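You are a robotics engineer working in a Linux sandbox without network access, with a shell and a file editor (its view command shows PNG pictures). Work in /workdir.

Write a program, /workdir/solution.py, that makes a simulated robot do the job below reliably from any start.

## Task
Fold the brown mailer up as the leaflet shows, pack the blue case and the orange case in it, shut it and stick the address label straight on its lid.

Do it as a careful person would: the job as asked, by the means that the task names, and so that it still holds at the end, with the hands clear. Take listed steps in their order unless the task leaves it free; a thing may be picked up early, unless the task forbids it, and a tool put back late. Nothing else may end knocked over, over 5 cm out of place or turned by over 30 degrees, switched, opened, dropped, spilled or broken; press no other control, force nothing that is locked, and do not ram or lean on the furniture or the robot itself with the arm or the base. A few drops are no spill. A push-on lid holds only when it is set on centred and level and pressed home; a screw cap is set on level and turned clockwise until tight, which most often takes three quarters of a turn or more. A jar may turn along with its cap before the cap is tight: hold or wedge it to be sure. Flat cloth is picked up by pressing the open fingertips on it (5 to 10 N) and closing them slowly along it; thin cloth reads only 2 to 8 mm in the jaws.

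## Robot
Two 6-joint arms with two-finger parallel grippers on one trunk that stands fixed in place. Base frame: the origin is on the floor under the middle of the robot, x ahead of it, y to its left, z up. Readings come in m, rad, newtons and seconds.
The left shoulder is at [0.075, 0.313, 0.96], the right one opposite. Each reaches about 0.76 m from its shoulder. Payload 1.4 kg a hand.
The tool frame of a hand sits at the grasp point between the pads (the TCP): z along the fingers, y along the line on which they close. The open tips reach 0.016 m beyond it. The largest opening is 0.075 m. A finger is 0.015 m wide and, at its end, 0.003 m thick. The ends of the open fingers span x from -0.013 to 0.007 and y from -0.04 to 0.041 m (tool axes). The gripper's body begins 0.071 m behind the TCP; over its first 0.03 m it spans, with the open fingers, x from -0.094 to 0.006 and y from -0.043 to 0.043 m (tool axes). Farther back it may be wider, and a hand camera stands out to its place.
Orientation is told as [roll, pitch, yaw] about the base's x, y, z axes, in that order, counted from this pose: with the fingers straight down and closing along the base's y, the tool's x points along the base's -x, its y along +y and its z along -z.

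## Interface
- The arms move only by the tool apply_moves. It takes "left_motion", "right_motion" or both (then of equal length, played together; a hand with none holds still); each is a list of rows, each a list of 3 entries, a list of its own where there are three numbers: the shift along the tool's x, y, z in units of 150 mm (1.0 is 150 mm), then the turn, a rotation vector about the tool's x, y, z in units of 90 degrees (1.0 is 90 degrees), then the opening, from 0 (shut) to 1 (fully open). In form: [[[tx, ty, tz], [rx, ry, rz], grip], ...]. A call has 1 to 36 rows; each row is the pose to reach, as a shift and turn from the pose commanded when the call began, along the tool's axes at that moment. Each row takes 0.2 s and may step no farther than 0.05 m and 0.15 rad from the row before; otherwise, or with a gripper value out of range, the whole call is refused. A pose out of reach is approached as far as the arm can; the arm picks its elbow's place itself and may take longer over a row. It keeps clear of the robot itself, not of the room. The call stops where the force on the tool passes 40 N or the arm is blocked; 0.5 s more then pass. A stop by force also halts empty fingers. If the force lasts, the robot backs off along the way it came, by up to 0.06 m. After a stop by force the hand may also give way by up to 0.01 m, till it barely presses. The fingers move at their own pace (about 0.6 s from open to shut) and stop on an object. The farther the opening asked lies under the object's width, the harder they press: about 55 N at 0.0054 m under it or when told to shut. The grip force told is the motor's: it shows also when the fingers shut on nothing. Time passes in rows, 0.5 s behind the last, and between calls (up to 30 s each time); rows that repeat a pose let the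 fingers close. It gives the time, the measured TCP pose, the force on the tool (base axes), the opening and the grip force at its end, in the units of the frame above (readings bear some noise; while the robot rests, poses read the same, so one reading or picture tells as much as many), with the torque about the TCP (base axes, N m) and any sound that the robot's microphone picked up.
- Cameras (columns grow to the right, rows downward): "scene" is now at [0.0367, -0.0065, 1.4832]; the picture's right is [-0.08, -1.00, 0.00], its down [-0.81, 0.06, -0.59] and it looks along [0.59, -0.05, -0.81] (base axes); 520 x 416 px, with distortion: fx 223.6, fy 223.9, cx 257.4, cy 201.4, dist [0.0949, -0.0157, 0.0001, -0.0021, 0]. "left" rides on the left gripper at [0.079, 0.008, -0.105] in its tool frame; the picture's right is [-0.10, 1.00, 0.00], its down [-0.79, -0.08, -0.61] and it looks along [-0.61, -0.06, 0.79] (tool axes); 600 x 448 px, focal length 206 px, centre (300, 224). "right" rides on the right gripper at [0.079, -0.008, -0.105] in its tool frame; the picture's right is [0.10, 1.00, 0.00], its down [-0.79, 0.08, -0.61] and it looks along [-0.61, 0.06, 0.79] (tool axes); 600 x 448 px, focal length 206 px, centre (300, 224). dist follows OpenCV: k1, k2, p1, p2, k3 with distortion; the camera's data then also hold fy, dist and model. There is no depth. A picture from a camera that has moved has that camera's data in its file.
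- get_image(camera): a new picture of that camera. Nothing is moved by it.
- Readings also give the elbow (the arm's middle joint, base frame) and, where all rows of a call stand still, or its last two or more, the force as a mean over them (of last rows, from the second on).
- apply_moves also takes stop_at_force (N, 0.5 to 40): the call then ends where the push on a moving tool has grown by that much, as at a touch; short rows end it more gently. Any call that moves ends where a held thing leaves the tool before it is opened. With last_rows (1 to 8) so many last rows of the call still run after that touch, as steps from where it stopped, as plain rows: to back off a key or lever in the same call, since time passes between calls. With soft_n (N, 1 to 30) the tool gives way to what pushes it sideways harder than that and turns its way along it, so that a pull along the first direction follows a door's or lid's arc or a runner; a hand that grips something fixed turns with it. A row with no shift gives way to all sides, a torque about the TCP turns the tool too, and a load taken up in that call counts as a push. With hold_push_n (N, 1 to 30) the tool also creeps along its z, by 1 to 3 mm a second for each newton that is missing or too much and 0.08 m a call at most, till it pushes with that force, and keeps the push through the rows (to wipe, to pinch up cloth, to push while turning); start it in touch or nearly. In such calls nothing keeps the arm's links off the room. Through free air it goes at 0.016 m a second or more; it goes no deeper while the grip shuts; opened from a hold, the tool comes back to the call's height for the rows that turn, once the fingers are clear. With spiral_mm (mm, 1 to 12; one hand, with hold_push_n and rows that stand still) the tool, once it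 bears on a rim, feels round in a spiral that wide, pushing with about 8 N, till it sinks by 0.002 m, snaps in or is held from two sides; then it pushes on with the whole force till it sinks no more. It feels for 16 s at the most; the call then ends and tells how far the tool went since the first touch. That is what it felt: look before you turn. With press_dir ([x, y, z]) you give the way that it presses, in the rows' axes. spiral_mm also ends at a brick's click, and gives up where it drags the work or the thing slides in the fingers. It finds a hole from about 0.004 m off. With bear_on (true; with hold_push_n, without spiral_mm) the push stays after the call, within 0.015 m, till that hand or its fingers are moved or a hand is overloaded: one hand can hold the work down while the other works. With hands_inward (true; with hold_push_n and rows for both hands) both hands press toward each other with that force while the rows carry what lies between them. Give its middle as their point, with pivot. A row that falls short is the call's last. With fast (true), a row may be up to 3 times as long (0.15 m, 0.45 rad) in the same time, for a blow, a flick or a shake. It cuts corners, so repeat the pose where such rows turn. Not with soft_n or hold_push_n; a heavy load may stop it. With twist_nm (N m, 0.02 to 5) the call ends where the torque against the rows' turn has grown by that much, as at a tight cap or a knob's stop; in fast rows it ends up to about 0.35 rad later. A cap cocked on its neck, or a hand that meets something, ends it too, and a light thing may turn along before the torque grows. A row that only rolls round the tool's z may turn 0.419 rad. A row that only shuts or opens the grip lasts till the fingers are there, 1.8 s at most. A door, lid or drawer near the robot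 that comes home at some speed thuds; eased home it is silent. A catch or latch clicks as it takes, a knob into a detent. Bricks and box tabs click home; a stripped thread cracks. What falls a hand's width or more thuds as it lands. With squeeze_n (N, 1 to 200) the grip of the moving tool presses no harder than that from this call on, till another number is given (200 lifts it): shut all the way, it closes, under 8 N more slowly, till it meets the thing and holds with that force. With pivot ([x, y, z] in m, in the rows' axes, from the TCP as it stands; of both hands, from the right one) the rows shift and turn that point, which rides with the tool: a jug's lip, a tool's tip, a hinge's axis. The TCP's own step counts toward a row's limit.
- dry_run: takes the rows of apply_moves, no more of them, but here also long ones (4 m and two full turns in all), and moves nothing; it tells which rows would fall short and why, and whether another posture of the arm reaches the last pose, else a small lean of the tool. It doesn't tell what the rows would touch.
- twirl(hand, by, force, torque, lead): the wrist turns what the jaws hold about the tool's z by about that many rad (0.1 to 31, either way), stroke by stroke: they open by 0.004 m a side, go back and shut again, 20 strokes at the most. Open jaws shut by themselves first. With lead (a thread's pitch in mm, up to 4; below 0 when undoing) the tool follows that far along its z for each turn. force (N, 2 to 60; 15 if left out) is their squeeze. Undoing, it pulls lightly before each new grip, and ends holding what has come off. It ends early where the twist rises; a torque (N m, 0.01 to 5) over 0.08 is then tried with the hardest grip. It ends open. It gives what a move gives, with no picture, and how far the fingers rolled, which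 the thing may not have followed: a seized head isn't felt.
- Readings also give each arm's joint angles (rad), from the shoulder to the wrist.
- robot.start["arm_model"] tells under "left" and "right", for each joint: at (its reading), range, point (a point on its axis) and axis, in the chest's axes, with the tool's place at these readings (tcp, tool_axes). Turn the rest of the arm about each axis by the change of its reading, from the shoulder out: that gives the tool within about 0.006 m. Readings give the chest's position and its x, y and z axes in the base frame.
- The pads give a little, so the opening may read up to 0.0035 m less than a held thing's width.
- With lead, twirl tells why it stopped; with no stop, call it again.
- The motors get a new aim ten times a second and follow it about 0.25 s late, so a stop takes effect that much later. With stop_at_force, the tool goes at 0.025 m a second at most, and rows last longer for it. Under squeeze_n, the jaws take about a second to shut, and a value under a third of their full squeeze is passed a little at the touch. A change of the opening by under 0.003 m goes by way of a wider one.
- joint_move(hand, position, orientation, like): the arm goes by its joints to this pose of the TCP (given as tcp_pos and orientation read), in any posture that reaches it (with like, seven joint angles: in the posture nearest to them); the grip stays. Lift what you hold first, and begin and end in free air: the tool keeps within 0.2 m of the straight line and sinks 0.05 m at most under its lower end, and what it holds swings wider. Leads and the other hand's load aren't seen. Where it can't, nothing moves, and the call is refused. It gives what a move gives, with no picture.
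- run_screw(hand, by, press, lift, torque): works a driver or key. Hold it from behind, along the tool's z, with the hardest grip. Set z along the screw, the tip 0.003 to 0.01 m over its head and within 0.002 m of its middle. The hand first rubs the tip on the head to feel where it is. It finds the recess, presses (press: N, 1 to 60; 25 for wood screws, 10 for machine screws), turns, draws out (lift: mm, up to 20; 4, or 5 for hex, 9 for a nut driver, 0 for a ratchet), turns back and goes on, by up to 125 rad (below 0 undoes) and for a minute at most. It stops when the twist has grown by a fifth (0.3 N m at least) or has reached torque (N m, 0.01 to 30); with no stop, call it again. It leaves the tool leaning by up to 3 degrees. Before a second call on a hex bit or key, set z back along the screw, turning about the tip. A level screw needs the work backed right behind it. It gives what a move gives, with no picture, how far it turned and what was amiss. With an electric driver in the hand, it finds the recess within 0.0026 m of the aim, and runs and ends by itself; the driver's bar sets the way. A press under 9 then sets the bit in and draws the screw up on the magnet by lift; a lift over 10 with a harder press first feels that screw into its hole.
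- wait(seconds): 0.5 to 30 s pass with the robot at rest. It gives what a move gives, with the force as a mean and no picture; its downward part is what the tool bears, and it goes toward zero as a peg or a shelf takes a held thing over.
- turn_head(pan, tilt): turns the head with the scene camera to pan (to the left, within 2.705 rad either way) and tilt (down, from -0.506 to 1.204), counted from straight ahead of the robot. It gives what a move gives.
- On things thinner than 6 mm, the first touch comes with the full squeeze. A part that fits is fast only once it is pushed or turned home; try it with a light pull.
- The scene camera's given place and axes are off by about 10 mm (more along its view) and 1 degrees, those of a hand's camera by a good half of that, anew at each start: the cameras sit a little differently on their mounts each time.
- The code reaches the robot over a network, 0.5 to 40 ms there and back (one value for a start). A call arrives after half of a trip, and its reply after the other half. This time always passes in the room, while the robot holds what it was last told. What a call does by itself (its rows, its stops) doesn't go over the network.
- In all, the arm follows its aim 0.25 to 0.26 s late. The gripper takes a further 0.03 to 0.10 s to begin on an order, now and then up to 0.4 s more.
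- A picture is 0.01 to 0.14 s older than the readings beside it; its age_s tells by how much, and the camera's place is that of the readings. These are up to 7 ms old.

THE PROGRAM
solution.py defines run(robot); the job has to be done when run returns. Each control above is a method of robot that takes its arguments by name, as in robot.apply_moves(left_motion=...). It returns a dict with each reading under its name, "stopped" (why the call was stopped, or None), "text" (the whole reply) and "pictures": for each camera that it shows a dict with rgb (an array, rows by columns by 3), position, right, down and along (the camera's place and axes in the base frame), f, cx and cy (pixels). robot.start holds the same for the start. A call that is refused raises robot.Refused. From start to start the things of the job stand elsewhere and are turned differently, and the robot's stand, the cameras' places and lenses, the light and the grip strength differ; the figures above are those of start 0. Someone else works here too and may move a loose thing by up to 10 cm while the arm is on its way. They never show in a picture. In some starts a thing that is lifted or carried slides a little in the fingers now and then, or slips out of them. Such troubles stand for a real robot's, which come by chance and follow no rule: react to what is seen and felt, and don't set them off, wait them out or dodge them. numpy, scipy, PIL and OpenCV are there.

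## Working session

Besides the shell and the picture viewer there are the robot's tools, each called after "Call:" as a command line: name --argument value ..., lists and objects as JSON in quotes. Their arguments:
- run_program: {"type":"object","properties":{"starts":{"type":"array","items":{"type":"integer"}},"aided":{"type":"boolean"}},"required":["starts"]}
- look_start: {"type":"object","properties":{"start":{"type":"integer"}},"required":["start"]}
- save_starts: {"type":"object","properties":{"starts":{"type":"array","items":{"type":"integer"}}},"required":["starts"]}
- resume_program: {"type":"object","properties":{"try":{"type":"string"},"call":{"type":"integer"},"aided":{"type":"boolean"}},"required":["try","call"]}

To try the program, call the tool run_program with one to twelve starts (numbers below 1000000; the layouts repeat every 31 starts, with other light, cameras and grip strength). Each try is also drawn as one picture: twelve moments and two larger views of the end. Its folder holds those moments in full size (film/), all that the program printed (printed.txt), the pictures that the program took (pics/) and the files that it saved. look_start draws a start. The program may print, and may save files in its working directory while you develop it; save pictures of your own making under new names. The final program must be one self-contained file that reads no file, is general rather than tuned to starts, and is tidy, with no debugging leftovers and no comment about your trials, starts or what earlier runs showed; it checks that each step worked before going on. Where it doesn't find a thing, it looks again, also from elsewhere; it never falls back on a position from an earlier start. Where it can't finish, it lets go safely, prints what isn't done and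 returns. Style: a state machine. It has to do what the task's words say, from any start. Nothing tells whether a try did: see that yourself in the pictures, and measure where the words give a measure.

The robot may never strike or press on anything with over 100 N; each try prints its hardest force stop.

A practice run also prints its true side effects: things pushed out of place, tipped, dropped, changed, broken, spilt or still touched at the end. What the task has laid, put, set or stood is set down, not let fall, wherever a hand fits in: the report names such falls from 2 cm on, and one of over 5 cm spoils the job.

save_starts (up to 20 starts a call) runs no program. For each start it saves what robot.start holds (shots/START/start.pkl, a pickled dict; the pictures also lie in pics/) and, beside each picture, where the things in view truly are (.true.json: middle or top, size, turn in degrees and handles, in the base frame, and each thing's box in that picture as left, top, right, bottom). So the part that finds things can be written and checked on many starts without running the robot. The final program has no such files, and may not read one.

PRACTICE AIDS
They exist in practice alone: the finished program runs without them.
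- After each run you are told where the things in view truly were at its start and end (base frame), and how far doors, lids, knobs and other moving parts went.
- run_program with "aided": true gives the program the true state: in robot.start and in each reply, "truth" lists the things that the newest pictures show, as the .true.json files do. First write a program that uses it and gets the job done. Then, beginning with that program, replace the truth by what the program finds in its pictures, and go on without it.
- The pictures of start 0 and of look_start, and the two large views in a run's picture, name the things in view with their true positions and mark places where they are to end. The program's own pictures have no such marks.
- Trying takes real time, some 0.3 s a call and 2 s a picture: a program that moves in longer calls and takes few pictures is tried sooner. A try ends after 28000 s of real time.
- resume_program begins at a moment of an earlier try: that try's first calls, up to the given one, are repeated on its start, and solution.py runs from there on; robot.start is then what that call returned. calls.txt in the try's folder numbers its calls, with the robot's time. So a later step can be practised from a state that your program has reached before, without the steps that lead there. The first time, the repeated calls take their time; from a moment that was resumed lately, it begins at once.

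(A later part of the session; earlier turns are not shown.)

```bash
cd /workdir; sed -n 290,540p dev/x.py; cat /tmp/e3.py; cat l
```

```text
def fold_ear(b,h,wall,top=158,T=1.3):
    m=b.m; A=(-22,0,35,70,105,135,top); ms=[m] if wall=='front' else [m,m.folded({'back':92*DEG})]
    E=[ear_tip(M,h,wall,a) for M in ms for a in A]; n=E[0][3]
    R=pick(b,h,[e[0] for e in E],[e[2].folded({n:max(e[2].folds[n],0)}) for e in E],(n,),[(B*2e-5,R) for B,R in leanings((20,30,40,50,60),20,20)],tag=n)
    W=lambda a,T:at_tip(ear_tip(m,h,wall,a)[0],R,0,push=ear_tip(m,h,wall,a)[1][:,2]*T)
    b.go(h,W(-30,0)); b.mv(h,W(-5,0),W(12,T),W(30,T),step=0.012); b.rep('ear 30',h)
    A=(60,90,120,140,top,top); stroke(b,h,[W(a,T) for a in A],[ear_tip(m,h,wall,a)[1] for a in A],limit=2,tag='ear')
    b.take(b.robot.wait(seconds=3)); b.pic('scene'); b.rep('held',h)
    b.mv(h,W(130,T*.4),W(100,0),W(70,0),W(70,0).but(-R[:,2]*.03),step=0.015); b.pic('scene'); b.rep('released',h); b.see(); b.m=b.m.folded({n:b.m.folds[n] or 88*DEG})
def side_state(m,h,a,bc):
    return m.folded({h+' outer':a*DEG,h+' top':bc*DEG/2,h+' inner':bc*DEG/2})
def side_way(m,h,a,bc,B,r=38,gam=28,g=0,T=0,N=0,y=-8,off=0,extra=(0,0),dz=0):
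    """inner finger's end on the inner wall, r from its crease; the hand leans B outward and gam to the front"""
    s=-SIDE[h]; p,Q=on_panel(side_state(m,h,a,bc),h+' inner',s*(145+r),y,-off)
    R=rot_z(m.yaw)@rot_y(s*B*DEG)@rot_x(gam*DEG)@aim([0,0,-1],[0,-1,0]); f=-np.sign(R[:,1]@rot_z(m.yaw)@rot_y(s*B*DEG)@[s,0,0])
    w=at_tip(p+EZ*dz/1000,R,g,f,push=Q@[-s*N,0,T]+m.way(s*extra[0],0,extra[1])); w.f=f; return w
def raise_side(b,h,F=14,gam=25):
    m=b.m; o=OTHER[h]; s=-SIDE[h]; hold=b[o].goal.but(push=[0,0,0]); W=lambda *a,**k:side_way(m,h,*a,gam=gam,**k); f=W(92,90,0).f
    b.go(h,W(0,0,62,r=75,dz=20,y=-25)); b.mv(o,hold,hold.but([0,0,.04]),ramp=5); b.mv(h,W(0,0,62,r=38,dz=12,y=-25),step=0.015); b.rep('under',h,f)
    b.move({h:[W(20,0,62,off=6,T=1,y=-20),W(25,0,60,off=6,T=1.3),W(30,0,56,off=6,T=1.3)],o:[hold.but([0,0,.02]),hold,hold.but(push=[0,0,-F])]},step=0.012,ramp=5); b.rep('down',h,f)
    b.mv(h,W(50,0,42,off=6,T=1.3),W(70,0,25,off=6,T=1.3),W(90,5,10,off=6,T=1.5),step=0.012,rest=3); b.rep('side up',h,f)
    b.mv(h,W(60,0,30,off=6),W(35,0,50,off=6),W(35,0,50,off=6,r=80),step=0.015); b.pic('scene'); b.rep('released',h,f); b.see()
def roll_side(b,h,gam=25,entry=True):
    m=b.m; s=-SIDE[h]; W=lambda *a,**k:side_way(m,h,*a,gam=gam,**k); f=W(92,90,0).f
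    if entry: b.go(h,W(35,0,50,off=6,r=80)); b.mv(h,W(35,0,50,off=6))
    b.mv(h,W(50,0,42,off=6,T=1.),W(70,0,25,off=6,T=1.3),W(90,5,10,off=6,T=1.5),W(92,30,5,off=4,T=2,r=36),step=0.012); b.rep('side up',h,f)
    for bc,r,out,e in ((60,34,30,(-2,-2)),(80,34,18,(-1.5,-3)),(95,34,16,(-1.5,-3.5)),(112,34,12,(-1.5,-4)),(128,35,2,(-1,-4)),(150,39,2,(0,-2)),(162,44,2,(0,-1))):
        w=W(92,bc,0,r=r); x=abs(m.own(w.p+w.R[:,2]*TIP)[0]); g=(85+out-x)/75 if bc>60 else .6
        b.mv(h,W(92,bc,0,r=r,g=g,extra=e),step=0.012); b.rep('side %d'%bc,h,f)
    w=W(92,180,0,r=43,g=.14); b.mv(h,w.but(grip=0),rest=5,squeeze_n=20); b.rep('shut',h,f)
    b.mv(h,w.but(grip=0),rest=2,squeeze_n=6); b.mv(h,w.but(grip=0,push=[0,0,-15]),rest=2); b.rep('dragged',h,f)
def side_hold(m,h,gam=25,y=0,g=0,F=0):
    s=-SIDE[h]; return at_tip(m.at(s*80,y,14),rot_z(m.yaw)@rot_x(gam*DEG)@aim([0,0,-1],[0,-1,0]),g,push=[0,0,-F])
def nudge(b,h):
    m=b.m; s=-SIDE[h]; n=h+' wing'; E=[(on_panel(m.folded({'back':a*DEG}),n,s*88,140,-6),m.folded({'back':max(a*DEG,m.folds['back'])})) for a in (m.folds['back']/DEG-10,m.folds['back']/DEG,80,92)]
    R=pick(b,h,[e[0][0] for e in E],[e[1] for e in E],(n,),[(B*2e-5,R) for B,R in leanings((20,30,40,50,60),20,20)],tag=n)
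    W=[at_tip(e[0][0],R,0,push=e[0][1][:,2]*T) for e,T in zip(E,(0,.2,.4,.5))]
    b.go(h,W[0]); b.mv(h,*W[1:],step=0.015,rest=2); b.rep('nudged',h); b.mv(h,W[2].but(push=[0,0,0]),W[1].but(push=[0,0,0]),W[1].but(m.way(s*.05,0,0),push=[0,0,0]),step=0.015); b.pic('scene'); b.rep('left it',h); b.see()
def boxed(m,**k):
    f={'front':82,'back':83}
    for h in HANDS: f|={h+' outer':90,h+' top':82,h+' inner':98,h+' front ear':89,h+' back ear':89}
    return m.folded({n:a*DEG for n,a in (f|{n.replace('_',' '):a for n,a in k.items()}).items()})
def ridge(b,h,y=-5,F=15,states=None):
    m=b.m; s=-SIDE[h]; p=m.at(s*80.5,y,59); st=states or [m]
    R=pick(b,h,[p]*len(st)+[p+EZ*.04],st+st[:1],[h+n for n in(' top',' outer',' inner',' front ear',' back ear')],[(B*2e-5,R) for B,R in leanings((0,20,30,40),20,20)],tag='ridge')
    w=at_tip(p,R,0); b.go(h,w.but([0,0,.03])); b.mv(h,w.but([0,0,.006]),w.but(push=[0,0,-2]),w.but(push=[0,0,-F]),step=0.008,ramp=3,rest=1); b.rep('ridge',h)
def take_side(b,h):
    m=b.m; w=side_hold(m,h,g=.45); b.go(h,w.but(-w.R[:,2]*.075)); b.mv(h,w,step=0.02); b.mv(h,w.but(grip=0),rest=1,squeeze_n=50); b.mv(h,w.but(grip=0,push=[0,0,-12]),ramp=5); b.rep('holds',h)
def drop_side(b,h):
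    w=b[h].goal.but(push=[0,0,0]); b.mv(h,w,ramp=5); b.mv(h,w.but(grip=.45),rest=1,squeeze_n=200); b.mv(h,w.but(-w.R[:,2]*.08,grip=.45))
def pack(b,name,x):
    h='left'; c=b.blocks[name]; m=b.m; sp=b.space(h,but=[name]); best=None; T=rot_x(25*DEG)@aim([0,0,-1],[0,-1,0])
    A=max((at_tip(np.array([*c.top[:2],TABLE+0.008]),rot_z(c.yaw+k*np.pi)@T,.9) for k in(0,1)),key=lambda w:min(sp.gap(w.but([0,0,z]),['table']) for z in(0,0.05)))
    b.go(h,A.but([0,0,.05])); b.mv(h,A,step=0.015,check=False); b.mv(h,A.but(grip=0),rest=2,squeeze_n=25,check=False); b.rep('case',h); del b.blocks[name]
    Z=at_tip(m.at(x,3,11),rot_z(m.yaw)@T,0); b.mv(h,A.but([0,0,.09],0)); b.go(h,Z.but(m.way(0,-.006,.075))); b.mv(h,Z.but([0,0,.01]),Z.but(push=[0,0,-1.5]),step=0.012,rest=1); b.rep('in',h); b.pic(h)
    b.mv(h,Z.but(grip=.69),rest=1,squeeze_n=200); b.mv(h,Z.but(m.way(0,-.01,.08),grip=.69),step=0.02); b.pic('scene'); b.rep('out',h); b.see()
def wing_tip(m,h,phi,r=32,off=4.5):
    s=-SIDE[h]; n=h+' wing'; M=m.folded({n:phi*DEG}); p,Q=on_panel(M,n,s*(72+r),160,-off); return p,Q,M,n
def fold_wing(b,h,top=160,T=1.8):
    m=b.m; A=(-25,0,35,70,105,135,top); E=[wing_tip(m,h,a) for a in A]; n=E[0][3]
    R=pick(b,h,[e[0] for e in E],[m]+[e[2] for e in E[1:]],(n,),[(B*2e-5,R) for B,R in leanings((30,45,60,75),20,20)],tag=n)
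    W=lambda a,T:at_tip(wing_tip(m,h,a)[0],R,0,push=wing_tip(m,h,a)[1][:,2]*T)
    b.go(h,W(-35,0)); b.mv(h,W(-5,0),W(12,T),W(30,T),step=0.012); b.rep('wing 30',h)
    A=(60,90,120,140,top,top); stroke(b,h,[W(a,T) for a in A],[wing_tip(m,h,a)[1] for a in A],limit=2,tag='wing')
    b.take(b.robot.wait(seconds=3)); b.pic('scene'); b.rep('held',h)
    b.mv(h,W(130,T*.4),W(100,0),W(70,0),W(70,0).but(-R[:,2]*.03),step=0.015); b.pic('scene'); b.rep('released',h); b.m=m.folded({n:85*DEG})
def flap_pose(m,phi,beta,r,g,gam=30,x=-25,T=0,back=0,z=1.5):
    p,Q=on_panel(m.folded({'flap':phi*DEG}),'flap',x,200.2+r,z); R=rot_z(m.yaw)@rot_x(beta*DEG)@rot_y(-gam*DEG)@aim([0,0,-1],[-1,0,0])
    f=np.sign(R[:,1]@rot_z(m.yaw)@rot_x(beta*DEG)@EY); w=at_tip(p,R,g,f if z<=0 else 0,push=Q[:,2]*T+m.way(0,back,0)); w.f=f; return w
def fold_flap(b,h='left'):
    m=b.m; W=lambda *a,**k:flap_pose(m,*a,**k); f=W(0,0,0,0).f; w=W(20,28,16,.9)
    b.go(h,w.but(-w.R[:,2]*.06)); b.mv(h,w,step=0.015); b.pic('scene'); b.rep('astride',h); b.mv(h,W(35,28,14,0,back=1),rest=2); b.rep('pinched',h)
    for phi in (60,85): b.mv(h,W(phi,phi-7,14,0,back=2),step=0.012); b.rep('flap %d'%phi,h)
    b.mv(h,W(85,76,18,.25,z=0,T=2,back=1.5),W(90,66,34,.55,z=-1,T=3,back=1),step=0.01); b.rep('pusher',h,f); b.pic('scene')
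    for phi in (110,130,150,162): b.mv(h,W(phi,58,37,.55,z=-1,T=3.5),step=0.012); b.rep('flap %d'%phi,h,f)
    b.take(b.robot.wait(seconds=3)); b.pic('scene'); b.rep('held',h,f)
    b.mv(h,W(120,58,37,.55,z=-1,T=1),W(90,58,40,.55,z=-3),W(80,58,75,.55,z=-3),step=0.015); b.pic('scene'); b.rep('released',h,f); b.m=m.folded({'flap':90*DEG})
def lid_tip(m,a,r=78,x=10,off=4): M=m.folded({'lid':a*DEG}); return *on_panel(M,'lid',x,104.7+r,-off),M
def shut_lid(b,h='left'):
    m=b.m; A=(-12,0,30,60,97); E=[lid_tip(m,a) for a in A]
    R=pick(b,h,[e[0] for e in E],[m]+[e[2] for e in E[1:]],('lid','flap'),[(B*2e-5,R) for B,R in leanings((0,15,30,45,60),20,20)],tag='lid')
    W=lambda a,T,D=0:at_tip(lid_tip(m,a)[0],R,0,push=lid_tip(m,a)[1][:,2]*T-D*EZ)
    b.go(h,W(-15,0)); b.mv(h,W(0,.5),W(15,2),step=0.012)
    for a in (30,45,60,70,80,90,97): b.mv(h,W(a,2.5),step=0.012); b.rep('lid %d'%a,h); (a in(45,70,97)) and b.pic('scene')
    b.mv(h,W(97,8),rest=3); b.rep('pressed',h); b.keep('pressed'); b.mv(h,W(97,0),W(97,0).but([0,0,.07]),step=0.012); b.pic('scene'); b.rep('free',h)
def pull_case(b,name,x,y,yaw,F=6):
    h='left'; c=b.blocks[name]; d=c.top[:2]-shoulder(h)[:2]; a=c.yaw if np.cos(c.yaw-np.arctan2(d[1],d[0]))>0 else c.yaw+np.pi
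    z=np.array([x,y,c.top[2]]); turn=wrap(yaw*DEG-a,np.pi)
    W=lambda k,up=0,F=0,mu=0:at_tip(c.top+(z-c.top)*k+EZ*up,rot_z(a+turn*k)@DOWN@rot_y(-25*DEG),.55,push=mu*F*unit(z-c.top)-F*EZ)
    b.go(h,W(0,.04)); b.mv(h,W(0,.006),W(0,0,F),step=0.01,check=False); b.rep('on case',h); b.mv(h,*[W(k,0,F,.45) for k in np.linspace(0,1,6)],step=0.015,rest=1,check=False); b.mv(h,W(1,0,F),W(1),W(1,.05),check=False)
    b.park(h); b.pic('scene'); t=[t for t in b.L[-1]['truth'] if t['name']==name]; log('pulled',t)
    b.blocks[name]=Block(z,c.size,yaw*DEG) if FAKE else Block([*t[0]['centre'][:2],.757],c.size,t[0]['yaw']*DEG)
def fold_wing(b,h,top=158,T=1.8,r=36,up=1.5):
    m=b.m; L=lambda a:m.folded({'lid':-np.interp(a,[0,35,75,110],[0,7,7,4])*DEG}); tip=lambda a:wing_tip(L(a),h,a,r); s=-SIDE[h]
    A=(-25,0,35,70,105,135,top); E=[tip(a) for a in A]; n=E[0][3]
    R=pick(b,h,[e[0] for e in E],[m]+[e[2] for e in E[1:]],(n,),[(B*1e-4,R) for B,R in leanings((20,30,40,50),20,20)],tag=n)
    W=lambda a,T,N=0,U=0:at_tip(tip(a)[0],R,0,push=tip(a)[1]@[-s*N,U,T])
    b.go(h,W(-35,0)); b.mv(h,W(-5,0),W(12,T*.7),step=0.012)
    for a in (30,45,60,75): b.mv(h,W(a,T*.8,T*.6,up*.6),step=0.012); b.rep('wing %d'%a,h)
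    A=(95,120,140,top,top); stroke(b,h,[W(a,T) for a in A],[tip(a)[1] for a in A],limit=2,tag='wing',every=4)
    b.take(b.robot.wait(seconds=3))
    b.mv(h,W(130,T*.4),W(100,0),W(70,0),W(70,0).but(-R[:,2]*.03),step=0.015); b.pic('scene'); b.rep('released',h); b.m=m.folded({n:85*DEG})
def flap_pose(m,h,phi,beta,r,g,gam=30,x=25,z=1.5,push=(0,0,0)):
    s=-SIDE[h]; p,Q=on_panel(m.folded({'flap':phi*DEG}),'flap',s*x,200.2+r,z); R=rot_z(m.yaw)@rot_x(beta*DEG)@rot_y(s*gam*DEG)@aim([0,0,-1],[s,0,0])
    return at_tip(p,R,g,push=m.way(*push))
def hold_flap(b,h,lid=-12):
    m=b.m; w=flap_pose(m,h,max(10,m.folds['flap']/DEG),25,14,.8)
    b.go(h,w.but(-w.R[:,2]*.06)); b.mv(h,w,step=0.015); b.m=m=m.folded({'lid':lid*DEG,'flap':39*DEG})
    b.mv(h,flap_pose(m,h,39,20,12,0),rest=2,squeeze_n=40); b.mv(h,flap_pose(m,h,39,20,12,0,push=(0,1,-3))); b.rep('has flap',h)
def drop_flap(b,h):
    w=b[h].goal.but(push=[0,0,0]); b.mv(h,w,ramp=5); b.mv(h,w.but(grip=.8),rest=1,squeeze_n=200); b.mv(h,w.but(-w.R[:,2]*.07,grip=.8)); b.m=b.m.folded({'lid':0,'flap':0})
def fold_wing(b,h,top=158,T=1.8,r=32):
    m=b.m; tip=lambda a:wing_tip(m,h,a,r); s=-SIDE[h]
    A=(-35,0,35,70,105,135,top); E=[tip(a) for a in A]; n=E[0][3]
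    R=pick(b,h,[e[0] for e in E],[m]+[e[2] for e in E[1:]],(n,),[(B*2e-5,R) for B,R in leanings((30,45,60,75),20,20)],tag=n,free=1)
    W=lambda a,T:at_tip(tip(a)[0],R,0,push=tip(a)[1]@[0,0,T])
    b.go(h,W(-35,0)); b.mv(h,W(-5,0),W(12,T*.7),step=0.012)
    for a in (30,60): b.mv(h,W(a,T),step=0.012); b.rep('wing %d'%a,h)
    A=(90,120,140,top,top); stroke(b,h,[W(a,T) for a in A],[tip(a)[1] for a in A],limit=2,tag='wing',every=4)
    b.take(b.robot.wait(seconds=3))
    b.mv(h,W(130,T*.4),W(100,0),W(70,0),W(70,0).but(-R[:,2]*.03),step=0.015); b.pic('scene'); b.rep('released',h); b.m=m.folded({n:85*DEG})
def bend_flap(b,h):
    m=b.m
    for phi in (70,95,112): b.mv(h,flap_pose(m,h,phi,phi-19,12,0,push=(0,1,-1)),step=0.015); b.rep('flap %d'%phi,h)
    b.take(b.robot.wait(seconds=2)); b.mv(h,flap_pose(m,h,65,46,12,0),step=0.02); drop_flap(b,h); b.m=b.m.folded({'flap':60*DEG}); b.pic('scene'); b.rep('bent',h)
def ridge2(b,h,F=18,B=30,y=-5):
    m=b.m; s=-SIDE[h]; R=rot_z(m.yaw)@rot_y(s*B*DEG)@aim([0,0,-1],[s,0,0])
    w=at_tip(m.at(s*78.5,y,61),R,.7); b.go(h,w.but(-R[:,2]*.04)); b.mv(h,w.but([0,0,.006]),w.but(push=[0,0,-2]),w.but(push=[0,0,-F]),step=0.008,ramp=3,rest=1); b.rep('ridge',h)
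def tuck_way(m,h,back,lid,flap,beta,g,T=0,r=32,x=12,gam=40,off=2,on='flap',D=0):
    s=-SIDE[h]; M=m.folded({'back':back*DEG,'lid':lid*DEG,'flap':flap*DEG}); p,Q=on_panel(M,on,s*x,200.2+(r if on=='flap' else -r),-off)
    R=rot_z(m.yaw)@rot_x(beta*DEG)@rot_y(s*gam*DEG)@aim([0,0,-1],[s,0,0]); f=-np.sign(R[:,1]@m.way(0,1,0))*(1 if on=='flap' else -1)
    w=at_tip(p,R,g,f,push=Q[:,2]*T-D*EZ); w.f=f; return w
def tuck(b,h):
    m=b.m; W=lambda *a,**k:tuck_way(m,h,*a,**k); f0=m.folds['flap']/DEG; w=W(83,3,f0,12,.6,off=25); f=w.f
    b.go(h,w); b.mv(h,W(83,3,f0,12,.6,off=4),step=0.01)
    for st,be,T in (((84,12,f0+14),12,1),((86,25,76),12,2),((88,40,92),15,2.8),((89,52,102),20,3.2),((89,62,105),25,3.3),((89,70,102),25,3.2)):
        b.mv(h,W(*st,be,.6,T),step=0.012); b.rep('tuck %s'%(st,),h,f); (st[1] in(40,62,70)) and b.pic('scene')
    b.keep('tucked')
    b.mv(h,W(89,75,98,25,.6,1.5,on='lid',r=35),W(89,78,98,25,1,2,on='lid',r=35),step=0.01); b.rep('lid',h,-f)
    for a,T in ((84,3),(90,4),(91,8)): b.mv(h,W(89,a,92,20,1,T,on='lid',r=35),step=0.01,rest=1); b.rep('lid %d'%a,h,-f)
    b.pic('scene'); b.keep('pressed'); w=b[h].goal.but(push=[0,0,0]); b.mv(h,w,w.but([0,0,.06]),step=0.01); b.pic('scene'); b.rep('free',h)
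def clear(b,h,w,M,but=(),tag='',other=None):
    g={k:v for k,v in Space(b[h],b.blocks,M,other or now(b,OTHER[h])).gaps(w).items() if k not in but and v<0.006}
    if g: log('   CHECK',tag,h,' '.join('%s %.0f'%(k,v*1000) for k,v in g.items()))
def ridge2(b,h,F=16,B=50,y=-12,g=.6,states=()):
    m=b.m; s=-SIDE[h]; R=rot_z(m.yaw)@rot_y(s*B*DEG)@aim([0,0,-1],[s,0,0])
    w=at_tip(m.at(s*81,y,64),R,g)
    for M in (m,*states): clear(b,h,w,M,[h+n for n in(' top',' outer',' inner',' front ear',' back ear')],'ridge %.0f'%(M.folds['lid']/DEG))
    b.go(h,w.but(-R[:,2]*.04)); b.mv(h,w.but([0,0,.006]),w.but(push=[0,0,-2]),w.but(push=[0,0,-F]),step=0.008,ramp=3,rest=1); b.rep('ridge',h)
def tuck(b,h):
    m=b.m; W=lambda *a,r=28,**k:tuck_way(m,h,*a,r=r,**k); f0=m.folds['flap']/DEG; w=W(83,3,f0,12,.6,off=25); f=w.f
    b.go(h,w); b.mv(h,W(83,3,f0,12,.6,off=4),step=0.01)
    for st,be,T,D in (((86,10,f0+14),12,1,.5),((90,18,78),6,2,1),((90,30,92),-3,2.3,1.5),((90,45,98),-5,2.3,2.5),((90,55,102),3,2.5,3),((90,63,102),10,2.5,3),((90,71,100),17,2.2,3)):
        b.mv(h,W(*st,be,.6,T,D=D),step=0.012); b.rep('tuck %s'%(st,),h,f); (st[1] in(45,71)) and b.pic('scene')
    b.keep('tucked')
    b.mv(h,W(90,72,98,17,.6,3,on='lid',r=33),W(90,74,98,17,1,3,on='lid',r=33),step=0.01); b.rep('lid',h,-f)
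    for a,T in ((82,4),(90,5),(91,10)): b.mv(h,W(90,a,92,17,1,T,on='lid',r=33),step=0.01,rest=1); b.rep('lid %d'%a,h,-f)
    b.pic('scene'); b.keep('pressed'); w=b[h].goal.but(push=[0,0,0]); b.mv(h,w,w.but([0,0,.09]),step=0.01); b.pic('scene'); b.rep('free',h)
def backstop(b,h,states,x=0,z=20):
    m=b.m; p=m.at(x,58.5,z)
    R=pick(b,h,[p]*len(states)+[p+m.way(0,.02,.01)],states+states[:1],('back',),[(B*2e-5,R) for B,R in leanings((30,45,60,70),15,20)],tag='stop',free=0)
    w=at_tip(p,R,0); b.go(h,w.but(m.way(0,.02,.01))); b.mv(h,w,step=0.01); b.rep('stop',h); return w
def tuck(b,h):
    m=b.m; W=lambda *a,r=30,**k:tuck_way(m,h,*a,r=r,**k); f0=m.folds['flap']/DEG; w=W(83,3,f0,12,.6,off=25); f=w.f; o=OTHER[h]
    stop=backstop(b,o,[m])
    b.go(h,w); b.mv(h,W(83,3,f0,12,.6,off=4),step=0.01)
    for st,be,T,D in (((86,10,f0+14),12,1,.5),((90,18,78),6,2,1),((90,30,94),0,2.8,1),((90,42,102),-3,3.3,1.2),((90,53,106),3,3.5,1.2),((90,63,105),10,3.5,1.2),((90,71,102),17,3.2,1.5)):
        w=W(*st,be,.6,T,D=D); back=max(0,w.push@m.way(0,1,0)-.7); clear(b,h,w,None,tag='tuck')
        b.move({h:w,o:stop.but(push=m.way(0,-back,0))},step=0.012); b.rep('tuck %s'%(st,),h,f); (st[1] in(42,71)) and b.pic('scene')
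    b.keep('tucked')
    b.move({h:[W(90,72,98,17,.6,3,on='lid',r=33),W(90,74,98,17,1,3,on='lid',r=33)],o:stop},step=0.01); b.rep('lid',h,-f)
    for a,T in ((82,4),(90,5),(91,10)): b.mv(h,W(90,a,92,17,1,T,on='lid',r=33),step=0.01,rest=1); b.rep('lid %d'%a,h,-f)
    b.pic('scene'); b.keep('pressed'); w=b[h].goal.but(push=[0,0,0]); b.mv(h,w,w.but([0,0,.09]),step=0.01); b.pic('scene'); b.rep('free',h); b.mv(o,stop.but(m.way(0,.02,.02)))
def tow(b,h,x,y,yaw):
    m=b.m; s=-SIDE[h]; W=lambda M,g,up=0:at_tip(M.at(s*25,-53.5,30+up),rot_z(M.yaw)@rot_x(10*DEG)@rot_y(s*15*DEG)@aim([0,0,-1],[s,0,0]),g)
    clear(b,h,W(m,.45),m,tag='tow'); b.go(h,W(m,.45,60)); b.mv(h,W(m,.45),step=0.02); b.mv(h,W(m,0),rest=1,squeeze_n=30)
    Ms=[Mailer(m.x+(x-m.x)*k,m.y+(y-m.y)*k,m.yaw+wrap(yaw*DEG-m.yaw)*k,m.folds) for k in np.linspace(0,1,6)]
    b.mv(h,*[W(M,0) for M in Ms],step=0.015,rest=1); b.m=M=Ms[-1]; b.rep('towed',h); b.mv(h,W(M,.45),rest=1,squeeze_n=200); b.mv(h,W(M,.45,60)); b.park(h)
    if not FAKE: b.pic('scene'); T=true_mailer(b.L[-1]); b.m=Mailer(T.x,T.y,T.yaw,m.folds); log('at',T.x,T.y,T.yaw/DEG)
def hem(b,h,top=160):
    m=b.m; W=lambda *a,r=35,**k:tuck_way(m,h,*a,r=r,gam=35,**k); f0=m.folds['flap']/DEG; w=W(83,3,f0,8,1,off=25); f=w.f
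    b.go(h,w); b.mv(h,W(83,3,f0,8,1,off=4),step=0.01)
    for st,be,g,T,D in (((85,8,f0+16),8,1,.8,1),((88,12,80),5,1,1.5,1.5),((88,12,100),0,.8,2,1.5),((88,10,118),0,.55,1.5,1.5),((88,10,135),0,.36,0,1.5),((88,10,150),0,.25,0,1),((88,10,top),0,.16,0,0)):
        w=W(*st,be,g,T,D=D); clear(b,h,w,None,tag='hem'); b.mv(h,w,step=0.01); b.rep('hem %s'%(st,),h,f); (st[2] in(118,top)) and b.pic('scene')
    b.take(b.robot.wait(seconds=3)); b.rep('held',h); w=b[h].goal
    b.mv(h,w.but(m.way(0,-.012,.012),grip=.6),w.but(m.way(0,-.025,.035),grip=1),w.but(m.way(0,-.025,.075),grip=1),step=0.01); b.pic('scene'); b.rep('hemmed',h); b.see(); b.m=Mailer(b.m.x,b.m.y,b.m.yaw,m.folds|{k:b.m.folds[k] for k in('lid','flap')})
def vclose(b,h):
    m=b.m; W=lambda *a,r=32,**k:tuck_way(m,h,*a,r=r,gam=35,**k); w=W(85,8,92,0,.6,off=25); f=w.f
    b.go(h,w); b.mv(h,W(85,8,92,0,.6,off=4),step=0.01)
    for st,be,T,D in (((90,18,100),0,.5,.5),((90,30,104),-3,.8,1),((90,42,106),-3,1,1.5),((90,53,108),3,1,2),((90,63,108),10,1,2.5),((90,72,104),17,1,2.5)):
        w=W(*st,be,.6,T,D=D); clear(b,h,w,None,tag='v'); b.mv(h,w,step=0.012); b.rep('tuck %s'%(st,),h,f); (st[1] in(42,72)) and b.pic('scene')
    b.keep('tucked')
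    b.mv(h,W(90,73,98,17,.6,3,on='lid',r=33),W(90,75,98,17,1,3,on='lid',r=33),step=0.01); b.rep('lid',h,-f)
    for a,T in ((82,4),(90,5),(91,10)): b.mv(h,W(90,a,92,17,1,T,on='lid',r=33),step=0.01,rest=1); b.rep('lid %d'%a,h,-f)
    b.pic('scene'); b.keep('pressed'); w=b[h].goal.but(push=[0,0,0]); b.mv(h,w,w.but([0,0,.09]),step=0.01); b.pic('scene'); b.rep('free',h)
def vee(m,h,back,lid,flap,beta,r=30,D=0,H=0,gam=35,x=12,slack=0):
    """front fingertip on the flap, rear fingertip on the lid"""
    s=-SIDE[h]; M=m.folded({'back':back*DEG,'lid':lid*DEG,'flap':flap*DEG}); p=on_panel(M,'flap',s*x,200.2+r,0)[0]; c,Q=on_panel(M,'lid',s*x,200.2,0)
    R=rot_z(m.yaw)@rot_x(beta*DEG)@rot_y(s*gam*DEG)@aim([0,0,-1],[s,0,0]); u=R[:,1]*np.sign(R[:,1]@m.way(0,1,0)); f=-np.sign(R[:,1]@u)
    gap=((c-p)@Q[:,2])/(u@Q[:,2])+slack
    w=at_tip(p,R,gap/OPENING,f,push=m.way(0,-H,-D)); w.f=f; return w
def hem(b,h):
    m=b.m; W=lambda *a,r=35,**k:tuck_way(m,h,*a,r=r,gam=35,**k); f0=m.folds['flap']/DEG; w=W(83,3,f0,8,1,off=25); f=w.f
    b.go(h,w); b.mv(h,W(83,3,f0,8,1,off=4),step=0.01)
    for st,be,g,T,D in (((85,8,f0+16),8,1,.8,1),((88,12,80),5,1,1.5,1.5),((88,12,100),0,.8,2,1.5),((88,10,118),0,.55,1.5,1.5)):
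        w=W(*st,be,g,T,D=D); b.mv(h,w,step=0.01)
    for st,be,D,H in (((88,10,135),0,1.5,0),((88,10,148),0,2,0),((90,20,148),8,3.5,1.2),((90,32,145),16,3.5,1),((90,45,132),20,3,.5),((90,56,118),20,3,0),((90,65,108),20,3,0),((90,73,102),20,3,0)):
        w=vee(m,h,*st,be,D=D,H=H,r=30 if st[1]<60 else 26); clear(b,h,w,None,tag='hem'); b.mv(h,w,step=0.01); b.rep('vee %s'%(st,),h,f); (st[1] in(45,73)) and b.pic('scene')
    b.keep('tucked'); W=lambda *a,**k:tuck_way(m,h,*a,gam=35,on='lid',r=35,**k)
    b.mv(h,W(90,75,98,20,.6,3),W(90,76,98,20,1,3),step=0.01); b.rep('lid',h,-f)
    for a,T in ((82,4),(90,5),(91,10)): b.mv(h,W(90,a,92,20,1,T),step=0.01,rest=1); b.rep('lid %d'%a,h,-f)
    b.pic('scene'); b.keep('pressed'); w=b[h].goal.but(push=[0,0,0]); b.mv(h,w,w.but([0,0,.09]),step=0.01); b.pic('scene'); b.rep('free',h)
def hold_flap(b,h,lid=-1):
    m=b.m; w=flap_pose(m,h,max(10,m.folds['flap']/DEG),25,14,.8)
    b.go(h,w.but(-w.R[:,2]*.06)); b.mv(h,w,step=0.015); b.m=m=m.folded({'lid':lid*DEG,'flap':28*DEG})
    b.mv(h,flap_pose(m,h,28,20,12,0),rest=2,squeeze_n=40); b.mv(h,flap_pose(m,h,28,20,12,0,push=(0,0,-3))); b.rep('has flap',h)
def bend_flap(b,h):
    m=b.m.folded({'lid':8*DEG})
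    for phi in (55,70,82): b.mv(h,flap_pose(m,h,phi,phi+1,12,0,push=(0,1,-3)),step=0.015); b.rep('flap %d'%phi,h)
    b.mv(h,flap_pose(m.folded({'lid':4*DEG}),h,50,46,12,0),step=0.02); drop_flap(b,h); b.m=b.m.folded({'flap':50*DEG,'lid':4*DEG}); b.pic('scene'); b.rep('bent',h)
def relocate(b):
    b.pic('scene'); T=true_mailer(b.L[-1])
    if not FAKE: b.m=Mailer(T.x,T.y,T.yaw,b.m.folds)
def hem(b,h,top=140):
    m=b.m; W=lambda *a,r=35,**k:tuck_way(m,h,*a,r=r,gam=35,**k); f0=m.folds['flap']/DEG; w=W(83,3,f0,8,1,off=25); f=w.f
    b.go(h,w); b.mv(h,W(83,3,f0,8,1,off=4),step=0.01)
    for st,be,g,T,D in (((85,8,f0+16),8,1,.8,1),((88,12,80),5,1,1.5,1.5),((88,12,100),0,.8,2,1.5),((88,10,118),0,.55,1.5,1.5)):
        w=W(*st,be,g,T,D=D); b.mv(h,w,step=0.01)
    for st,be,D,H in (((88,10,135),0,1.5,0),((90,20,top),8,3.5,1.2),((90,32,top),16,3.5,1),((90,45,132),20,3,.5),((90,56,120),20,3,0),((90,65,110),20,3,0),((90,73,104),20,3,0)):
        w=vee(m,h,*st,be,D=D,H=H,r=30 if st[1]<60 else 26); clear(b,h,w,None,tag='hem'); b.mv(h,w,step=0.01); b.rep('vee %s'%(st,),h,f); (st[1] in(45,73)) and b.pic('scene')
    b.keep('tucked'); W=lambda *a,**k:tuck_way(m,h,*a,gam=35,on='lid',r=35,**k)
    b.mv(h,W(90,75,98,20,.6,3),W(90,76,98,20,1,3),step=0.01); b.rep('lid',h,-f)
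    for a,T in ((82,4),(90,5),(91,10)): b.mv(h,W(90,a,92,20,1,T),step=0.01,rest=1); b.rep('lid %d'%a,h,-f)
    b.pic('scene'); b.keep('pressed'); w=b[h].goal.but(push=[0,0,0]); b.mv(h,w,w.but([0,0,.09]),step=0.01); b.pic('scene'); b.rep('free',h)
def bend_flap(b,h):
    m=b.m
    for lid,beta,D in ((-8,35,5),(-18,55,5),(-22,72,5),(-24,85,5)):
        M=m.folded({'lid':lid*DEG,'back':81*DEG}); b.mv(h,flap_pose(M,h,beta+9-lid,beta,12,0,push=(0,.5,-D)),step=0.015); b.rep('flap %d'%beta,h)
    b.mv(h,flap_pose(m.folded({'lid':-3*DEG}),h,65,55,12,0),step=0.02); drop_flap(b,h); b.m=b.m.folded({'flap':62*DEG,'lid':0}); b.pic('scene'); b.rep('bent',h)
def hem(b,h,top=140):
    m=b.m; W=lambda *a,r=37,**k:tuck_way(m,h,*a,r=r,gam=35,**k); f0=m.folds['flap']/DEG; w=W(83,0,f0,5,1,off=25); f=w.f
    b.go(h,w); b.mv(h,W(83,0,f0,5,1,off=4),step=0.01)
    for st,be,g,T,D in (((83,5,f0+16),5,1,.3,1.5),((83,8,95),0,.9,1,2),((83,8,112),0,.65,1.3,2)):
        w=W(*st,be,g,T,D=D); b.mv(h,w,step=0.01); b.rep('hem %s'%(st,),h,f)
    for st,be,D,H in (((84,8,130),0,2,0),((85,10,top),0,2,0),((90,20,top),8,3,.5),((90,32,top),16,3,.5),((90,45,132),20,2.5,0),((90,56,120),20,2.5,0),((90,65,110),20,2.5,0),((90,73,104),20,2.5,0)):
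        w=vee(m,h,*st,be,D=D,H=H,r=32 if st[1]<60 else 26); clear(b,h,w,None,tag='hem'); b.mv(h,w,step=0.01); b.rep('vee %s'%(st,),h,f); (st[1] in(45,73)) and b.pic('scene')
    b.keep('tucked'); W=lambda *a,**k:tuck_way(m,h,*a,gam=35,on='lid',r=35,**k)
    b.mv(h,W(90,75,98,20,.6,3),W(90,76,98,20,1,3),step=0.01); b.rep('lid',h,-f)
    for a,T in ((82,4),(90,5),(91,10)): b.mv(h,W(90,a,92,20,1,T),step=0.01,rest=1); b.rep('lid %d'%a,h,-f)
    b.pic('scene'); b.keep('pressed'); w=b[h].goal.but(push=[0,0,0]); b.mv(h,w,w.but([0,0,.09]),step=0.01); b.pic('scene'); b.rep('free',h)
def run(robot):
    b=X(robot,CAL[13]); b.restore('/workdir/runs/046_start13/under.pkl'); b.watch=('front','back'); m0=b.m
    m=b.m=Mailer(0.445,0.11,-58*DEG)
    R=toolq(m,-95,27,35,1); b.go('right',at_tip(m.at(50,-150,100),R,.9),m=m0)
    w=b['left'].goal; w1=turned(w,m0.middle,EZ*(m.yaw-m0.yaw),m.middle-m0.middle)
    w2=at_tip(m.at(-187,-20,100),rot(m.way(-22*DEG,0,0))@toolq(m,180,5,0,1),0,push=[0,0,.3])
    b.mv('left',w.but([0,0,.03]),w1.but([0,0,.04]),w2,step=0.02); b.pic('scene'); b.rep('lifted','left')
    c,Q=plane(b) if not FAKE else (m.at(-4,3,50),rot_z(m.yaw-.08)@rot_y(.31)@rot_x(-.21))
    G=at_tip(c+Q@[.042,-.076,0],R,.9)
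    b.mv('right',G.but(-R[:,2]*.055),G,step=0.015); b.pic('scene'); b.rep('around','right')
    b.mv('right',G.but(grip=.16),rest=1); b.pic('scene'); b.rep('loose','right')
    w=b['left'].goal; b.mv('left',w.but(grip=.6),rest=1); b.mv('right',G.but(grip=0),rest=2); b.mv('left',w.but(-w.R[:,2]*.04,grip=.6)); b.pic('scene'); b.rep('handed','right'); b.keep('handed')
    if not FAKE: c,Q=plane(b); g=Q.T@(b['right'].tip()-c)*1000; z=Q.T@b['right'].pose[1][:,2]; log('grasp',g,z*100)
    else: g=[42,-74]; z=[-.55,.8]
    m=b.m=Mailer(0.425,0.08,-66*DEG); gam=np.arctan2(-z[0],z[1])/DEG; log('gam',gam)
    P=lambda *a,**k:plate_pinch(b.m,*a,x=g[0],gam=gam,r=-49.4-g[1],**k); mv=lambda *w,**k:b.mv('right',*w,**k)
    mv(P(20,8,up=10),step=0.015); b.pic('scene'); b.rep('low','right')
    hold_at(b,'left',-25,80,[(m,P(20,8)),(m,P(82,2))],('back','lid')); b.m=m; b.rep('held','right')
    for th in (35,60,82):
        mv(P(th,3,push=2*np.array([np.sin(th*DEG),np.cos(th*DEG)])+th/20*np.array([np.cos(th*DEG),-np.sin(th*DEG)])),step=0.015); b.rep('plate %d'%th,'right')
    unhold(b,'left',0.02); b.m=m; b.go('left',PARK['left'],m=None); b.pic('scene'); b.rep('alone','right'); b.keep('plate')
    mv(P(76,2,up=5)); ws=[]
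    for k in np.linspace(0,1,7): b.m=about_crease(m,-66-84*k,to=m.at(0,49.4,0)[:2]*(1-k)+k*np.array([.41,.11])); ws.append(P(76+10*k,2,up=8))
    mv(*ws); b.pic('scene'); b.rep('spun','right')
    for th,f in((88,(0,-2)),(95,(1.5,-6)),(108,(1,-6)),(120,(0,-6)),(132,(-1,-5)),(143,(-1.5,-5)),(152,(-1.5,-5))):
        mv(P(th,0,push=f),step=0.012); b.rep('plate %d'%th,'right')
    b.take(robot.wait(seconds=6)); b.pic('scene'); b.rep('held','right'); b.keep('over')
    mv(P(120,0,push=(0,-3)),P(90,0,up=8)); b.rep('back','right'); m2=b.m; ws=[]
    for k in np.linspace(0,1,6): b.m=about_crease(m2,-150+72*k,to=m2.at(0,49.4,0)[:2]*(1-k**4)+k**4*np.array([.48,.06])); ws.append(P(84-36*k**.5,2,up=10))
    mv(*ws); mv(P(36,4,up=4),P(20,24,push=(0,-2)),P(0,52,push=(0,-3)),P(0,75,push=(0,-4)),P(0,92,push=(0,-5)),step=0.015); b.pic('scene'); b.rep('up','right'); b.keep('walls')
#!/bin/bash
cat $(ls -d /workdir/runs/*|tail -1)/log.txt | cut -c1-260; tail -1 $(ls -d /workdir/runs/*|tail -1)/calls.txt
```

```bash
cd /workdir; ./l | sed -E 's/ (l|r)(be|fe|i|o|t) [0-9]+//g'; ls runs/073_start13 runs/073_start13/pics runs/073_start13/film; grep -n " 536" runs/073_start13/calls.txt; cat dev/show.py dev/view.py
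```

```text
flap 35 r tip [ 25.2  76.  156.5] lag [ 0.2 -3.  -0.7] F [-2.  1.  5.] g2.3/52 back 82 flap 46 lw 99 lid -1.7 rw 98 | m 1 3 0 z3 t3
flap 55 r tip [ 25.1  92.7 148.3] lag [0.1 1.1 0.2] F [-1.  0.  5.] g2.3/52 back 82 flap 75 front 82 lw 99 lid -2.4 rw 98 | m 1 4 0 z9 t10
flap 72 r tip [ 25.   96.8 143.8] lag [0.  0.9 2. ] F [ 1. -1.  4.] g2.3/52 back 82 flap 95 front 82 lw 99 lid -2.8 rw 98 | m 1 4 0 z11 t12
flap 85 r tip [ 25.3  98.7 140.8] lag [0.2 0.6 3.4] F [-0. -0.  5.] g2.3/52 back 82 flap 110 front 82 lw 99 lid -2.9 rw 98 | m 1 4 0 z11 t13
bent r tip [ 57.5  12.9 191.5] lag [-2.4 -0.3 -0.6] F [-1.  0. -0.] g59.9/0 back 82 flap 54 front 82 lw 99 lid 0.6 rw 98 | m 0 3 0 
kept bent t 536.0
hem (83, 5, 78.0) l tip [-12.6  27.8 164.3] lag [-0.7  3.   0.5] F [-0. -1.  1.] g74.5/0 back 82 flap 72 lw 99 lid 9 rw 98 | m 0 0 0 
hem (83, 8, 95) l tip [-13.3  20.5 151.8] lag [-1.3  3.   0.6] F [-1. -0.  2.] g67.5/0 back 82 flap 91 lw 99 lid 12 rw 98 | m 0 0 0 
hem (83, 8, 112) l tip [-12.9  23.9 145.1] lag [-1.   4.6  4.9] F [-1.  4.  5.] g48.8/0 back 82 flap 107 lw 99 lid 10 rw 98 | m 0 0 0 
vee (84, 8, 130) l tip [-12.3  31.3 142.9] lag [-0.5  4.1 11.5] F [-1.  0.  6.] g27.5/3 back 82 flap 115 lw 99 lid 6.5 rw 98 | m 0 0 0 
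vee (85, 10, 140) l tip [-12.1  31.1 142.3] lag [-0.3  5.  16.1] F [-1.  1.  9.] g24.5/5 back 82 flap 117 lw 99 lid 8 rw 98 | m 0 0 0 
vee (90, 20, 140) l tip [-12.8  13.  134.7] lag [-1.   8.2 18. ] F [-3. -1. 11.] g24.3/3 back 82 flap 117 lw 99 lid 21 rw 98 | m 0 0 0 
vee (90, 32, 140) l tip [-10.4 -16.3 109.9] lag [ 1.5 -8.7  3.1] F [-2. -2.  5.] g23.9/3 back 82 flap 117 front 82 lw 99 lid 48 rw 98 | m 0 0 0 
vee (90, 45, 132) l tip [-10.5 -26.3  95.7] lag [ 1.4 -5.3  2.7] F [ 0. -0.  2.] g27.7/4 back 83 flap 114 front 82 lw 99 lid 57 rw 98 | m 0 0 0 
vee (90, 56, 120) l tip [-11.1 -40.5  78. ] lag [ 0.9 -6.8 -0.9] F [-0. -1.  4.] g36.5/2 back 83 flap 93 front 82 lw 99 lid 70 rw 98 | m 0 2 -1 
vee (90, 65, 110) l tip [-10.7 -44.3  70.8] lag [ 1.2 -3.6 -0.9] F [ 0. -0.  3.] g36.5/2 back 83 flap 87 front 82 lw 99 lid 76 rw 98 | m 0 2 -1 
vee (90, 73, 104) l tip [-11.7 -47.8  56.5] lag [ 0.3 -1.6 -1.9] F [ 1. -2.  3.] g47.7/1 back 83 flap 86 front 82 lw 99 lid 84 rw 98 | m 0 2 -1 
kept tucked t 553.5
lid l tip [-12.4   3.3  84. ] lag [ 0.1 11.9  7.8] F [-2.  2.  6.] g74.6/0 back 83 flap 87 front 82 lw 99 lid 74 rw 98 | m -0 -9 0 
lid 82 l tip [-12.6   3.9  83.4] lag [ 0.3 14.1 12.5] F [-2.  1.  9.] g74.5/0 back 83 flap 91 front 82 lw 99 lid 73 rw 98 | m 1 -9 0 
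lid 90 l tip [-10.9   7.4  79.6] lag [ 2.  18.5 16.3] F [-2. -0. 10.] g75.0/0 back 83 flap 82 front 82 lw 99 lid 65 rw 98 | m 1 -10 0 
lid 91 l tip [-12.3   6.7  77.3] lag [ 0.6 17.8 15. ] F [-2. -1. 16.] g74.9/0 back 83 flap 82 front 82 lw 99 lid 65 rw 98 | m 1 -10 0 
kept pressed t 557.9
free l tip [-11.7 -45.8 137.8] lag [0.3 0.5 1.4] F [-1.  0. -1.] g75.0/0 back 83 flap 67 front 82 lw 99 lid 44 rw 98 | m -1 -26 3 
end lw 99 | m -1 -26 3 
later lw 99 | m -1 -26 3 
kept shut t 586.1
314 586.1 s get_image
runs/073_start13:
bent.pkl
calls.txt
film
film.png
log.txt
pics
pressed.pkl
printed.txt
shut.pkl
solution.py
tucked.pkl

runs/073_start13/film:
00_431s.png
01_454s.png
02_480s.png
03_522s.png
04_531s.png
05_536s.png
06_550s.png
07_554s.png
08_558s.png
09_566s.png
10_586s.png
11_586s.png

runs/073_start13/pics:
334_scene.json
334_scene.png
343_scene.json
343_scene.png
345_scene.json
345_scene.png
356_scene.json
356_scene.png
360_scene.json
360_scene.png
365_scene.json
365_scene.png
367_scene.json
367_scene.png
370_scene.json
370_scene.png
372_scene.json
372_scene.png
286:286 536.0 s apply_moves
287:287 536.0 s get_image
import sys,glob,cv2,numpy as np,os
# usage: show.py runprefix [names...|last N] ; hand pictures turned upright
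d=sorted(glob.glob(f'/workdir/runs/{int(sys.argv[1]):03d}_*'))[0]
fs=sorted(glob.glob(d+'/pics/*.png'))
a=sys.argv[2:]
if a[0]=='last': fs=fs[-int(a[1]):]
elif a[0]=='film': fs=sorted(glob.glob(d+'/film/*.png'))
else: fs=[f for n in a for f in fs if int(os.path.basename(f).split('_')[0])==int(n)]
ims=[]
for f in fs:
    im=cv2.imread(f)
    if 'scene' in f or 'film' in f:
        h,w=im.shape[:2]; im=cv2.resize(im[int(h*.27):int(h*.27)+int(w*.44*448/600),int(w*.28):int(w*.72)],(600,448),interpolation=cv2.INTER_CUBIC)
    else: im=cv2.rotate(im,cv2.ROTATE_180)
    cv2.putText(im,os.path.basename(f)[:-4],(3,18),0,0.6,(0,255,0),2); ims.append(im)
n=2 if len(ims) in(2,4) else min(3,len(ims))
while len(ims)%n: ims.append(ims[0]*0)
o=np.vstack([np.hstack(ims[i:i+n]) for i in range(0,len(ims),n)])
if o.shape[1]>1500: o=cv2.resize(o,None,fx=0.8,fy=0.8,interpolation=cv2.INTER_AREA)
cv2.imwrite('/workdir/my/a.png',o)
# offline views and clearances of planned poses
import sys,os; sys.path.insert(0,'/workdir')
exec(open('/workdir/src/a_geom.py').read()+open('/workdir/src/b_rig.py').read()+open('/workdir/src/c_model.py').read()+open('/workdir/src/d_plan.py').read())
np.set_printoptions(precision=1,suppress=True,linewidth=220)
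def clear(m,h,w,other=None,lim=8):
    B=arm_balls(h,w)
    if B is None: return 'UNREACH'
    o=['jm %.2f'%joint_margin(h,w.p,w.R)]; n=2*len(FINGER_BALLS)
    part=lambda i:('tip' if FINGER_BALLS[i%len(FINGER_BALLS),2]>0.013 else 'fing%d'%(FINGER_BALLS[i%len(FINGER_BALLS),2]*1000)) if i<n else 'body' if i<n+16 else 'wrist' if i<n+20 else 'cam' if i<n+25 else 'arm'
    for name,(R,t) in m.frames().items():
        L=(B[:,:3]-t)@R; d=(np.hypot(np.maximum(polygon_distance(L,PANELS[name][3]),0),np.maximum(abs(L[:,2]-CARD/2)-CARD/2,0))-B[:,3])*1000
        if d.min()<lim: o.append('%s:%s %.0f'%(name,part(d.argmin()),d.min()))
    d=(B[:,2]-B[:,3]-TABLE)*1000; d[:n][np.tile(FINGER_BALLS[:,2]>-0.001,2)]=99
    if d.min()<lim: o.append('table:%s %.0f'%(part(d.argmin()),d.min()))
    if other is not None:
        C=arm_balls(OTHER[h],other); o.append('other %.0f'%(gap_between(B,C)*1000) if C is not None else 'other UNREACH')
    return ', '.join(o)
def draw(m,ways,views=((0,90),(90,0),(0,0)),size=330,span=0.5):
    ims=[]
    for az,el in views:   # az: viewer's direction about the mailer, 0 = from its front
        Q=rot_z(m.yaw+az*DEG)@rot_x(-el*DEG); im=np.full((size,size,3),255,np.uint8); c=m.middle+[0,0,0.12 if el<60 else 0]; items=[]
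        pr=lambda P:np.c_[((P-c)@Q)[:,0]/span*size+size/2,size/2-((P-c)@Q)[:,2]/span*size,((P-c)@Q)[:,1]]
        for name,P in m.outlines().items(): u=pr(P); items.append((u[:,2].mean(),u,None))
        for h,w in ways.items():
            B=arm_balls(h,w)
            if B is None: continue
            for u,r in zip(pr(B[:,:3]),B[:,3]): items.append((u[2],u,(r,h)))
        for _,u,k in sorted(items,key=lambda a:-a[0]):
            if k is None: cv2.fillPoly(im,[np.int32(u[:,:2]*8)],(130,180,220),cv2.LINE_AA,3); cv2.polylines(im,[np.int32(u[:,:2]*8)],True,(30,60,110),1,cv2.LINE_AA,3)
            else: cv2.circle(im,tuple(np.int32(u[:2]*8)),int(k[0]/span*size*8),(200,120,60) if k[1]=='left' else (60,150,60),1,cv2.LINE_AA,3)
        ims.append(im)
    return np.hstack(ims)
def D(**k): return {n.replace('_',' '):v*DEG for n,v in k.items()}
_x=open('/workdir/dev/x.py').read(); exec(_x[_x.index('def lean'):])
def keepout(h,w):
    B=arm_balls(h,w)
    if B is None: return ''
    B=B[B[:,2]-B[:,3]<0.87]; d=(B[:,0]-B[:,3]).min()-0.16
    return ' KEEPOUT %.0f'%(d*1000) if d<0.01 else ''
def keep_d(h,w):
    B=arm_balls(h,w)
    if B is None: return -999
    B=B[B[:,2]-B[:,3]<0.87]; return ((B[:,0]-B[:,3]).min()-0.16)*1000 if len(B) else 999
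```

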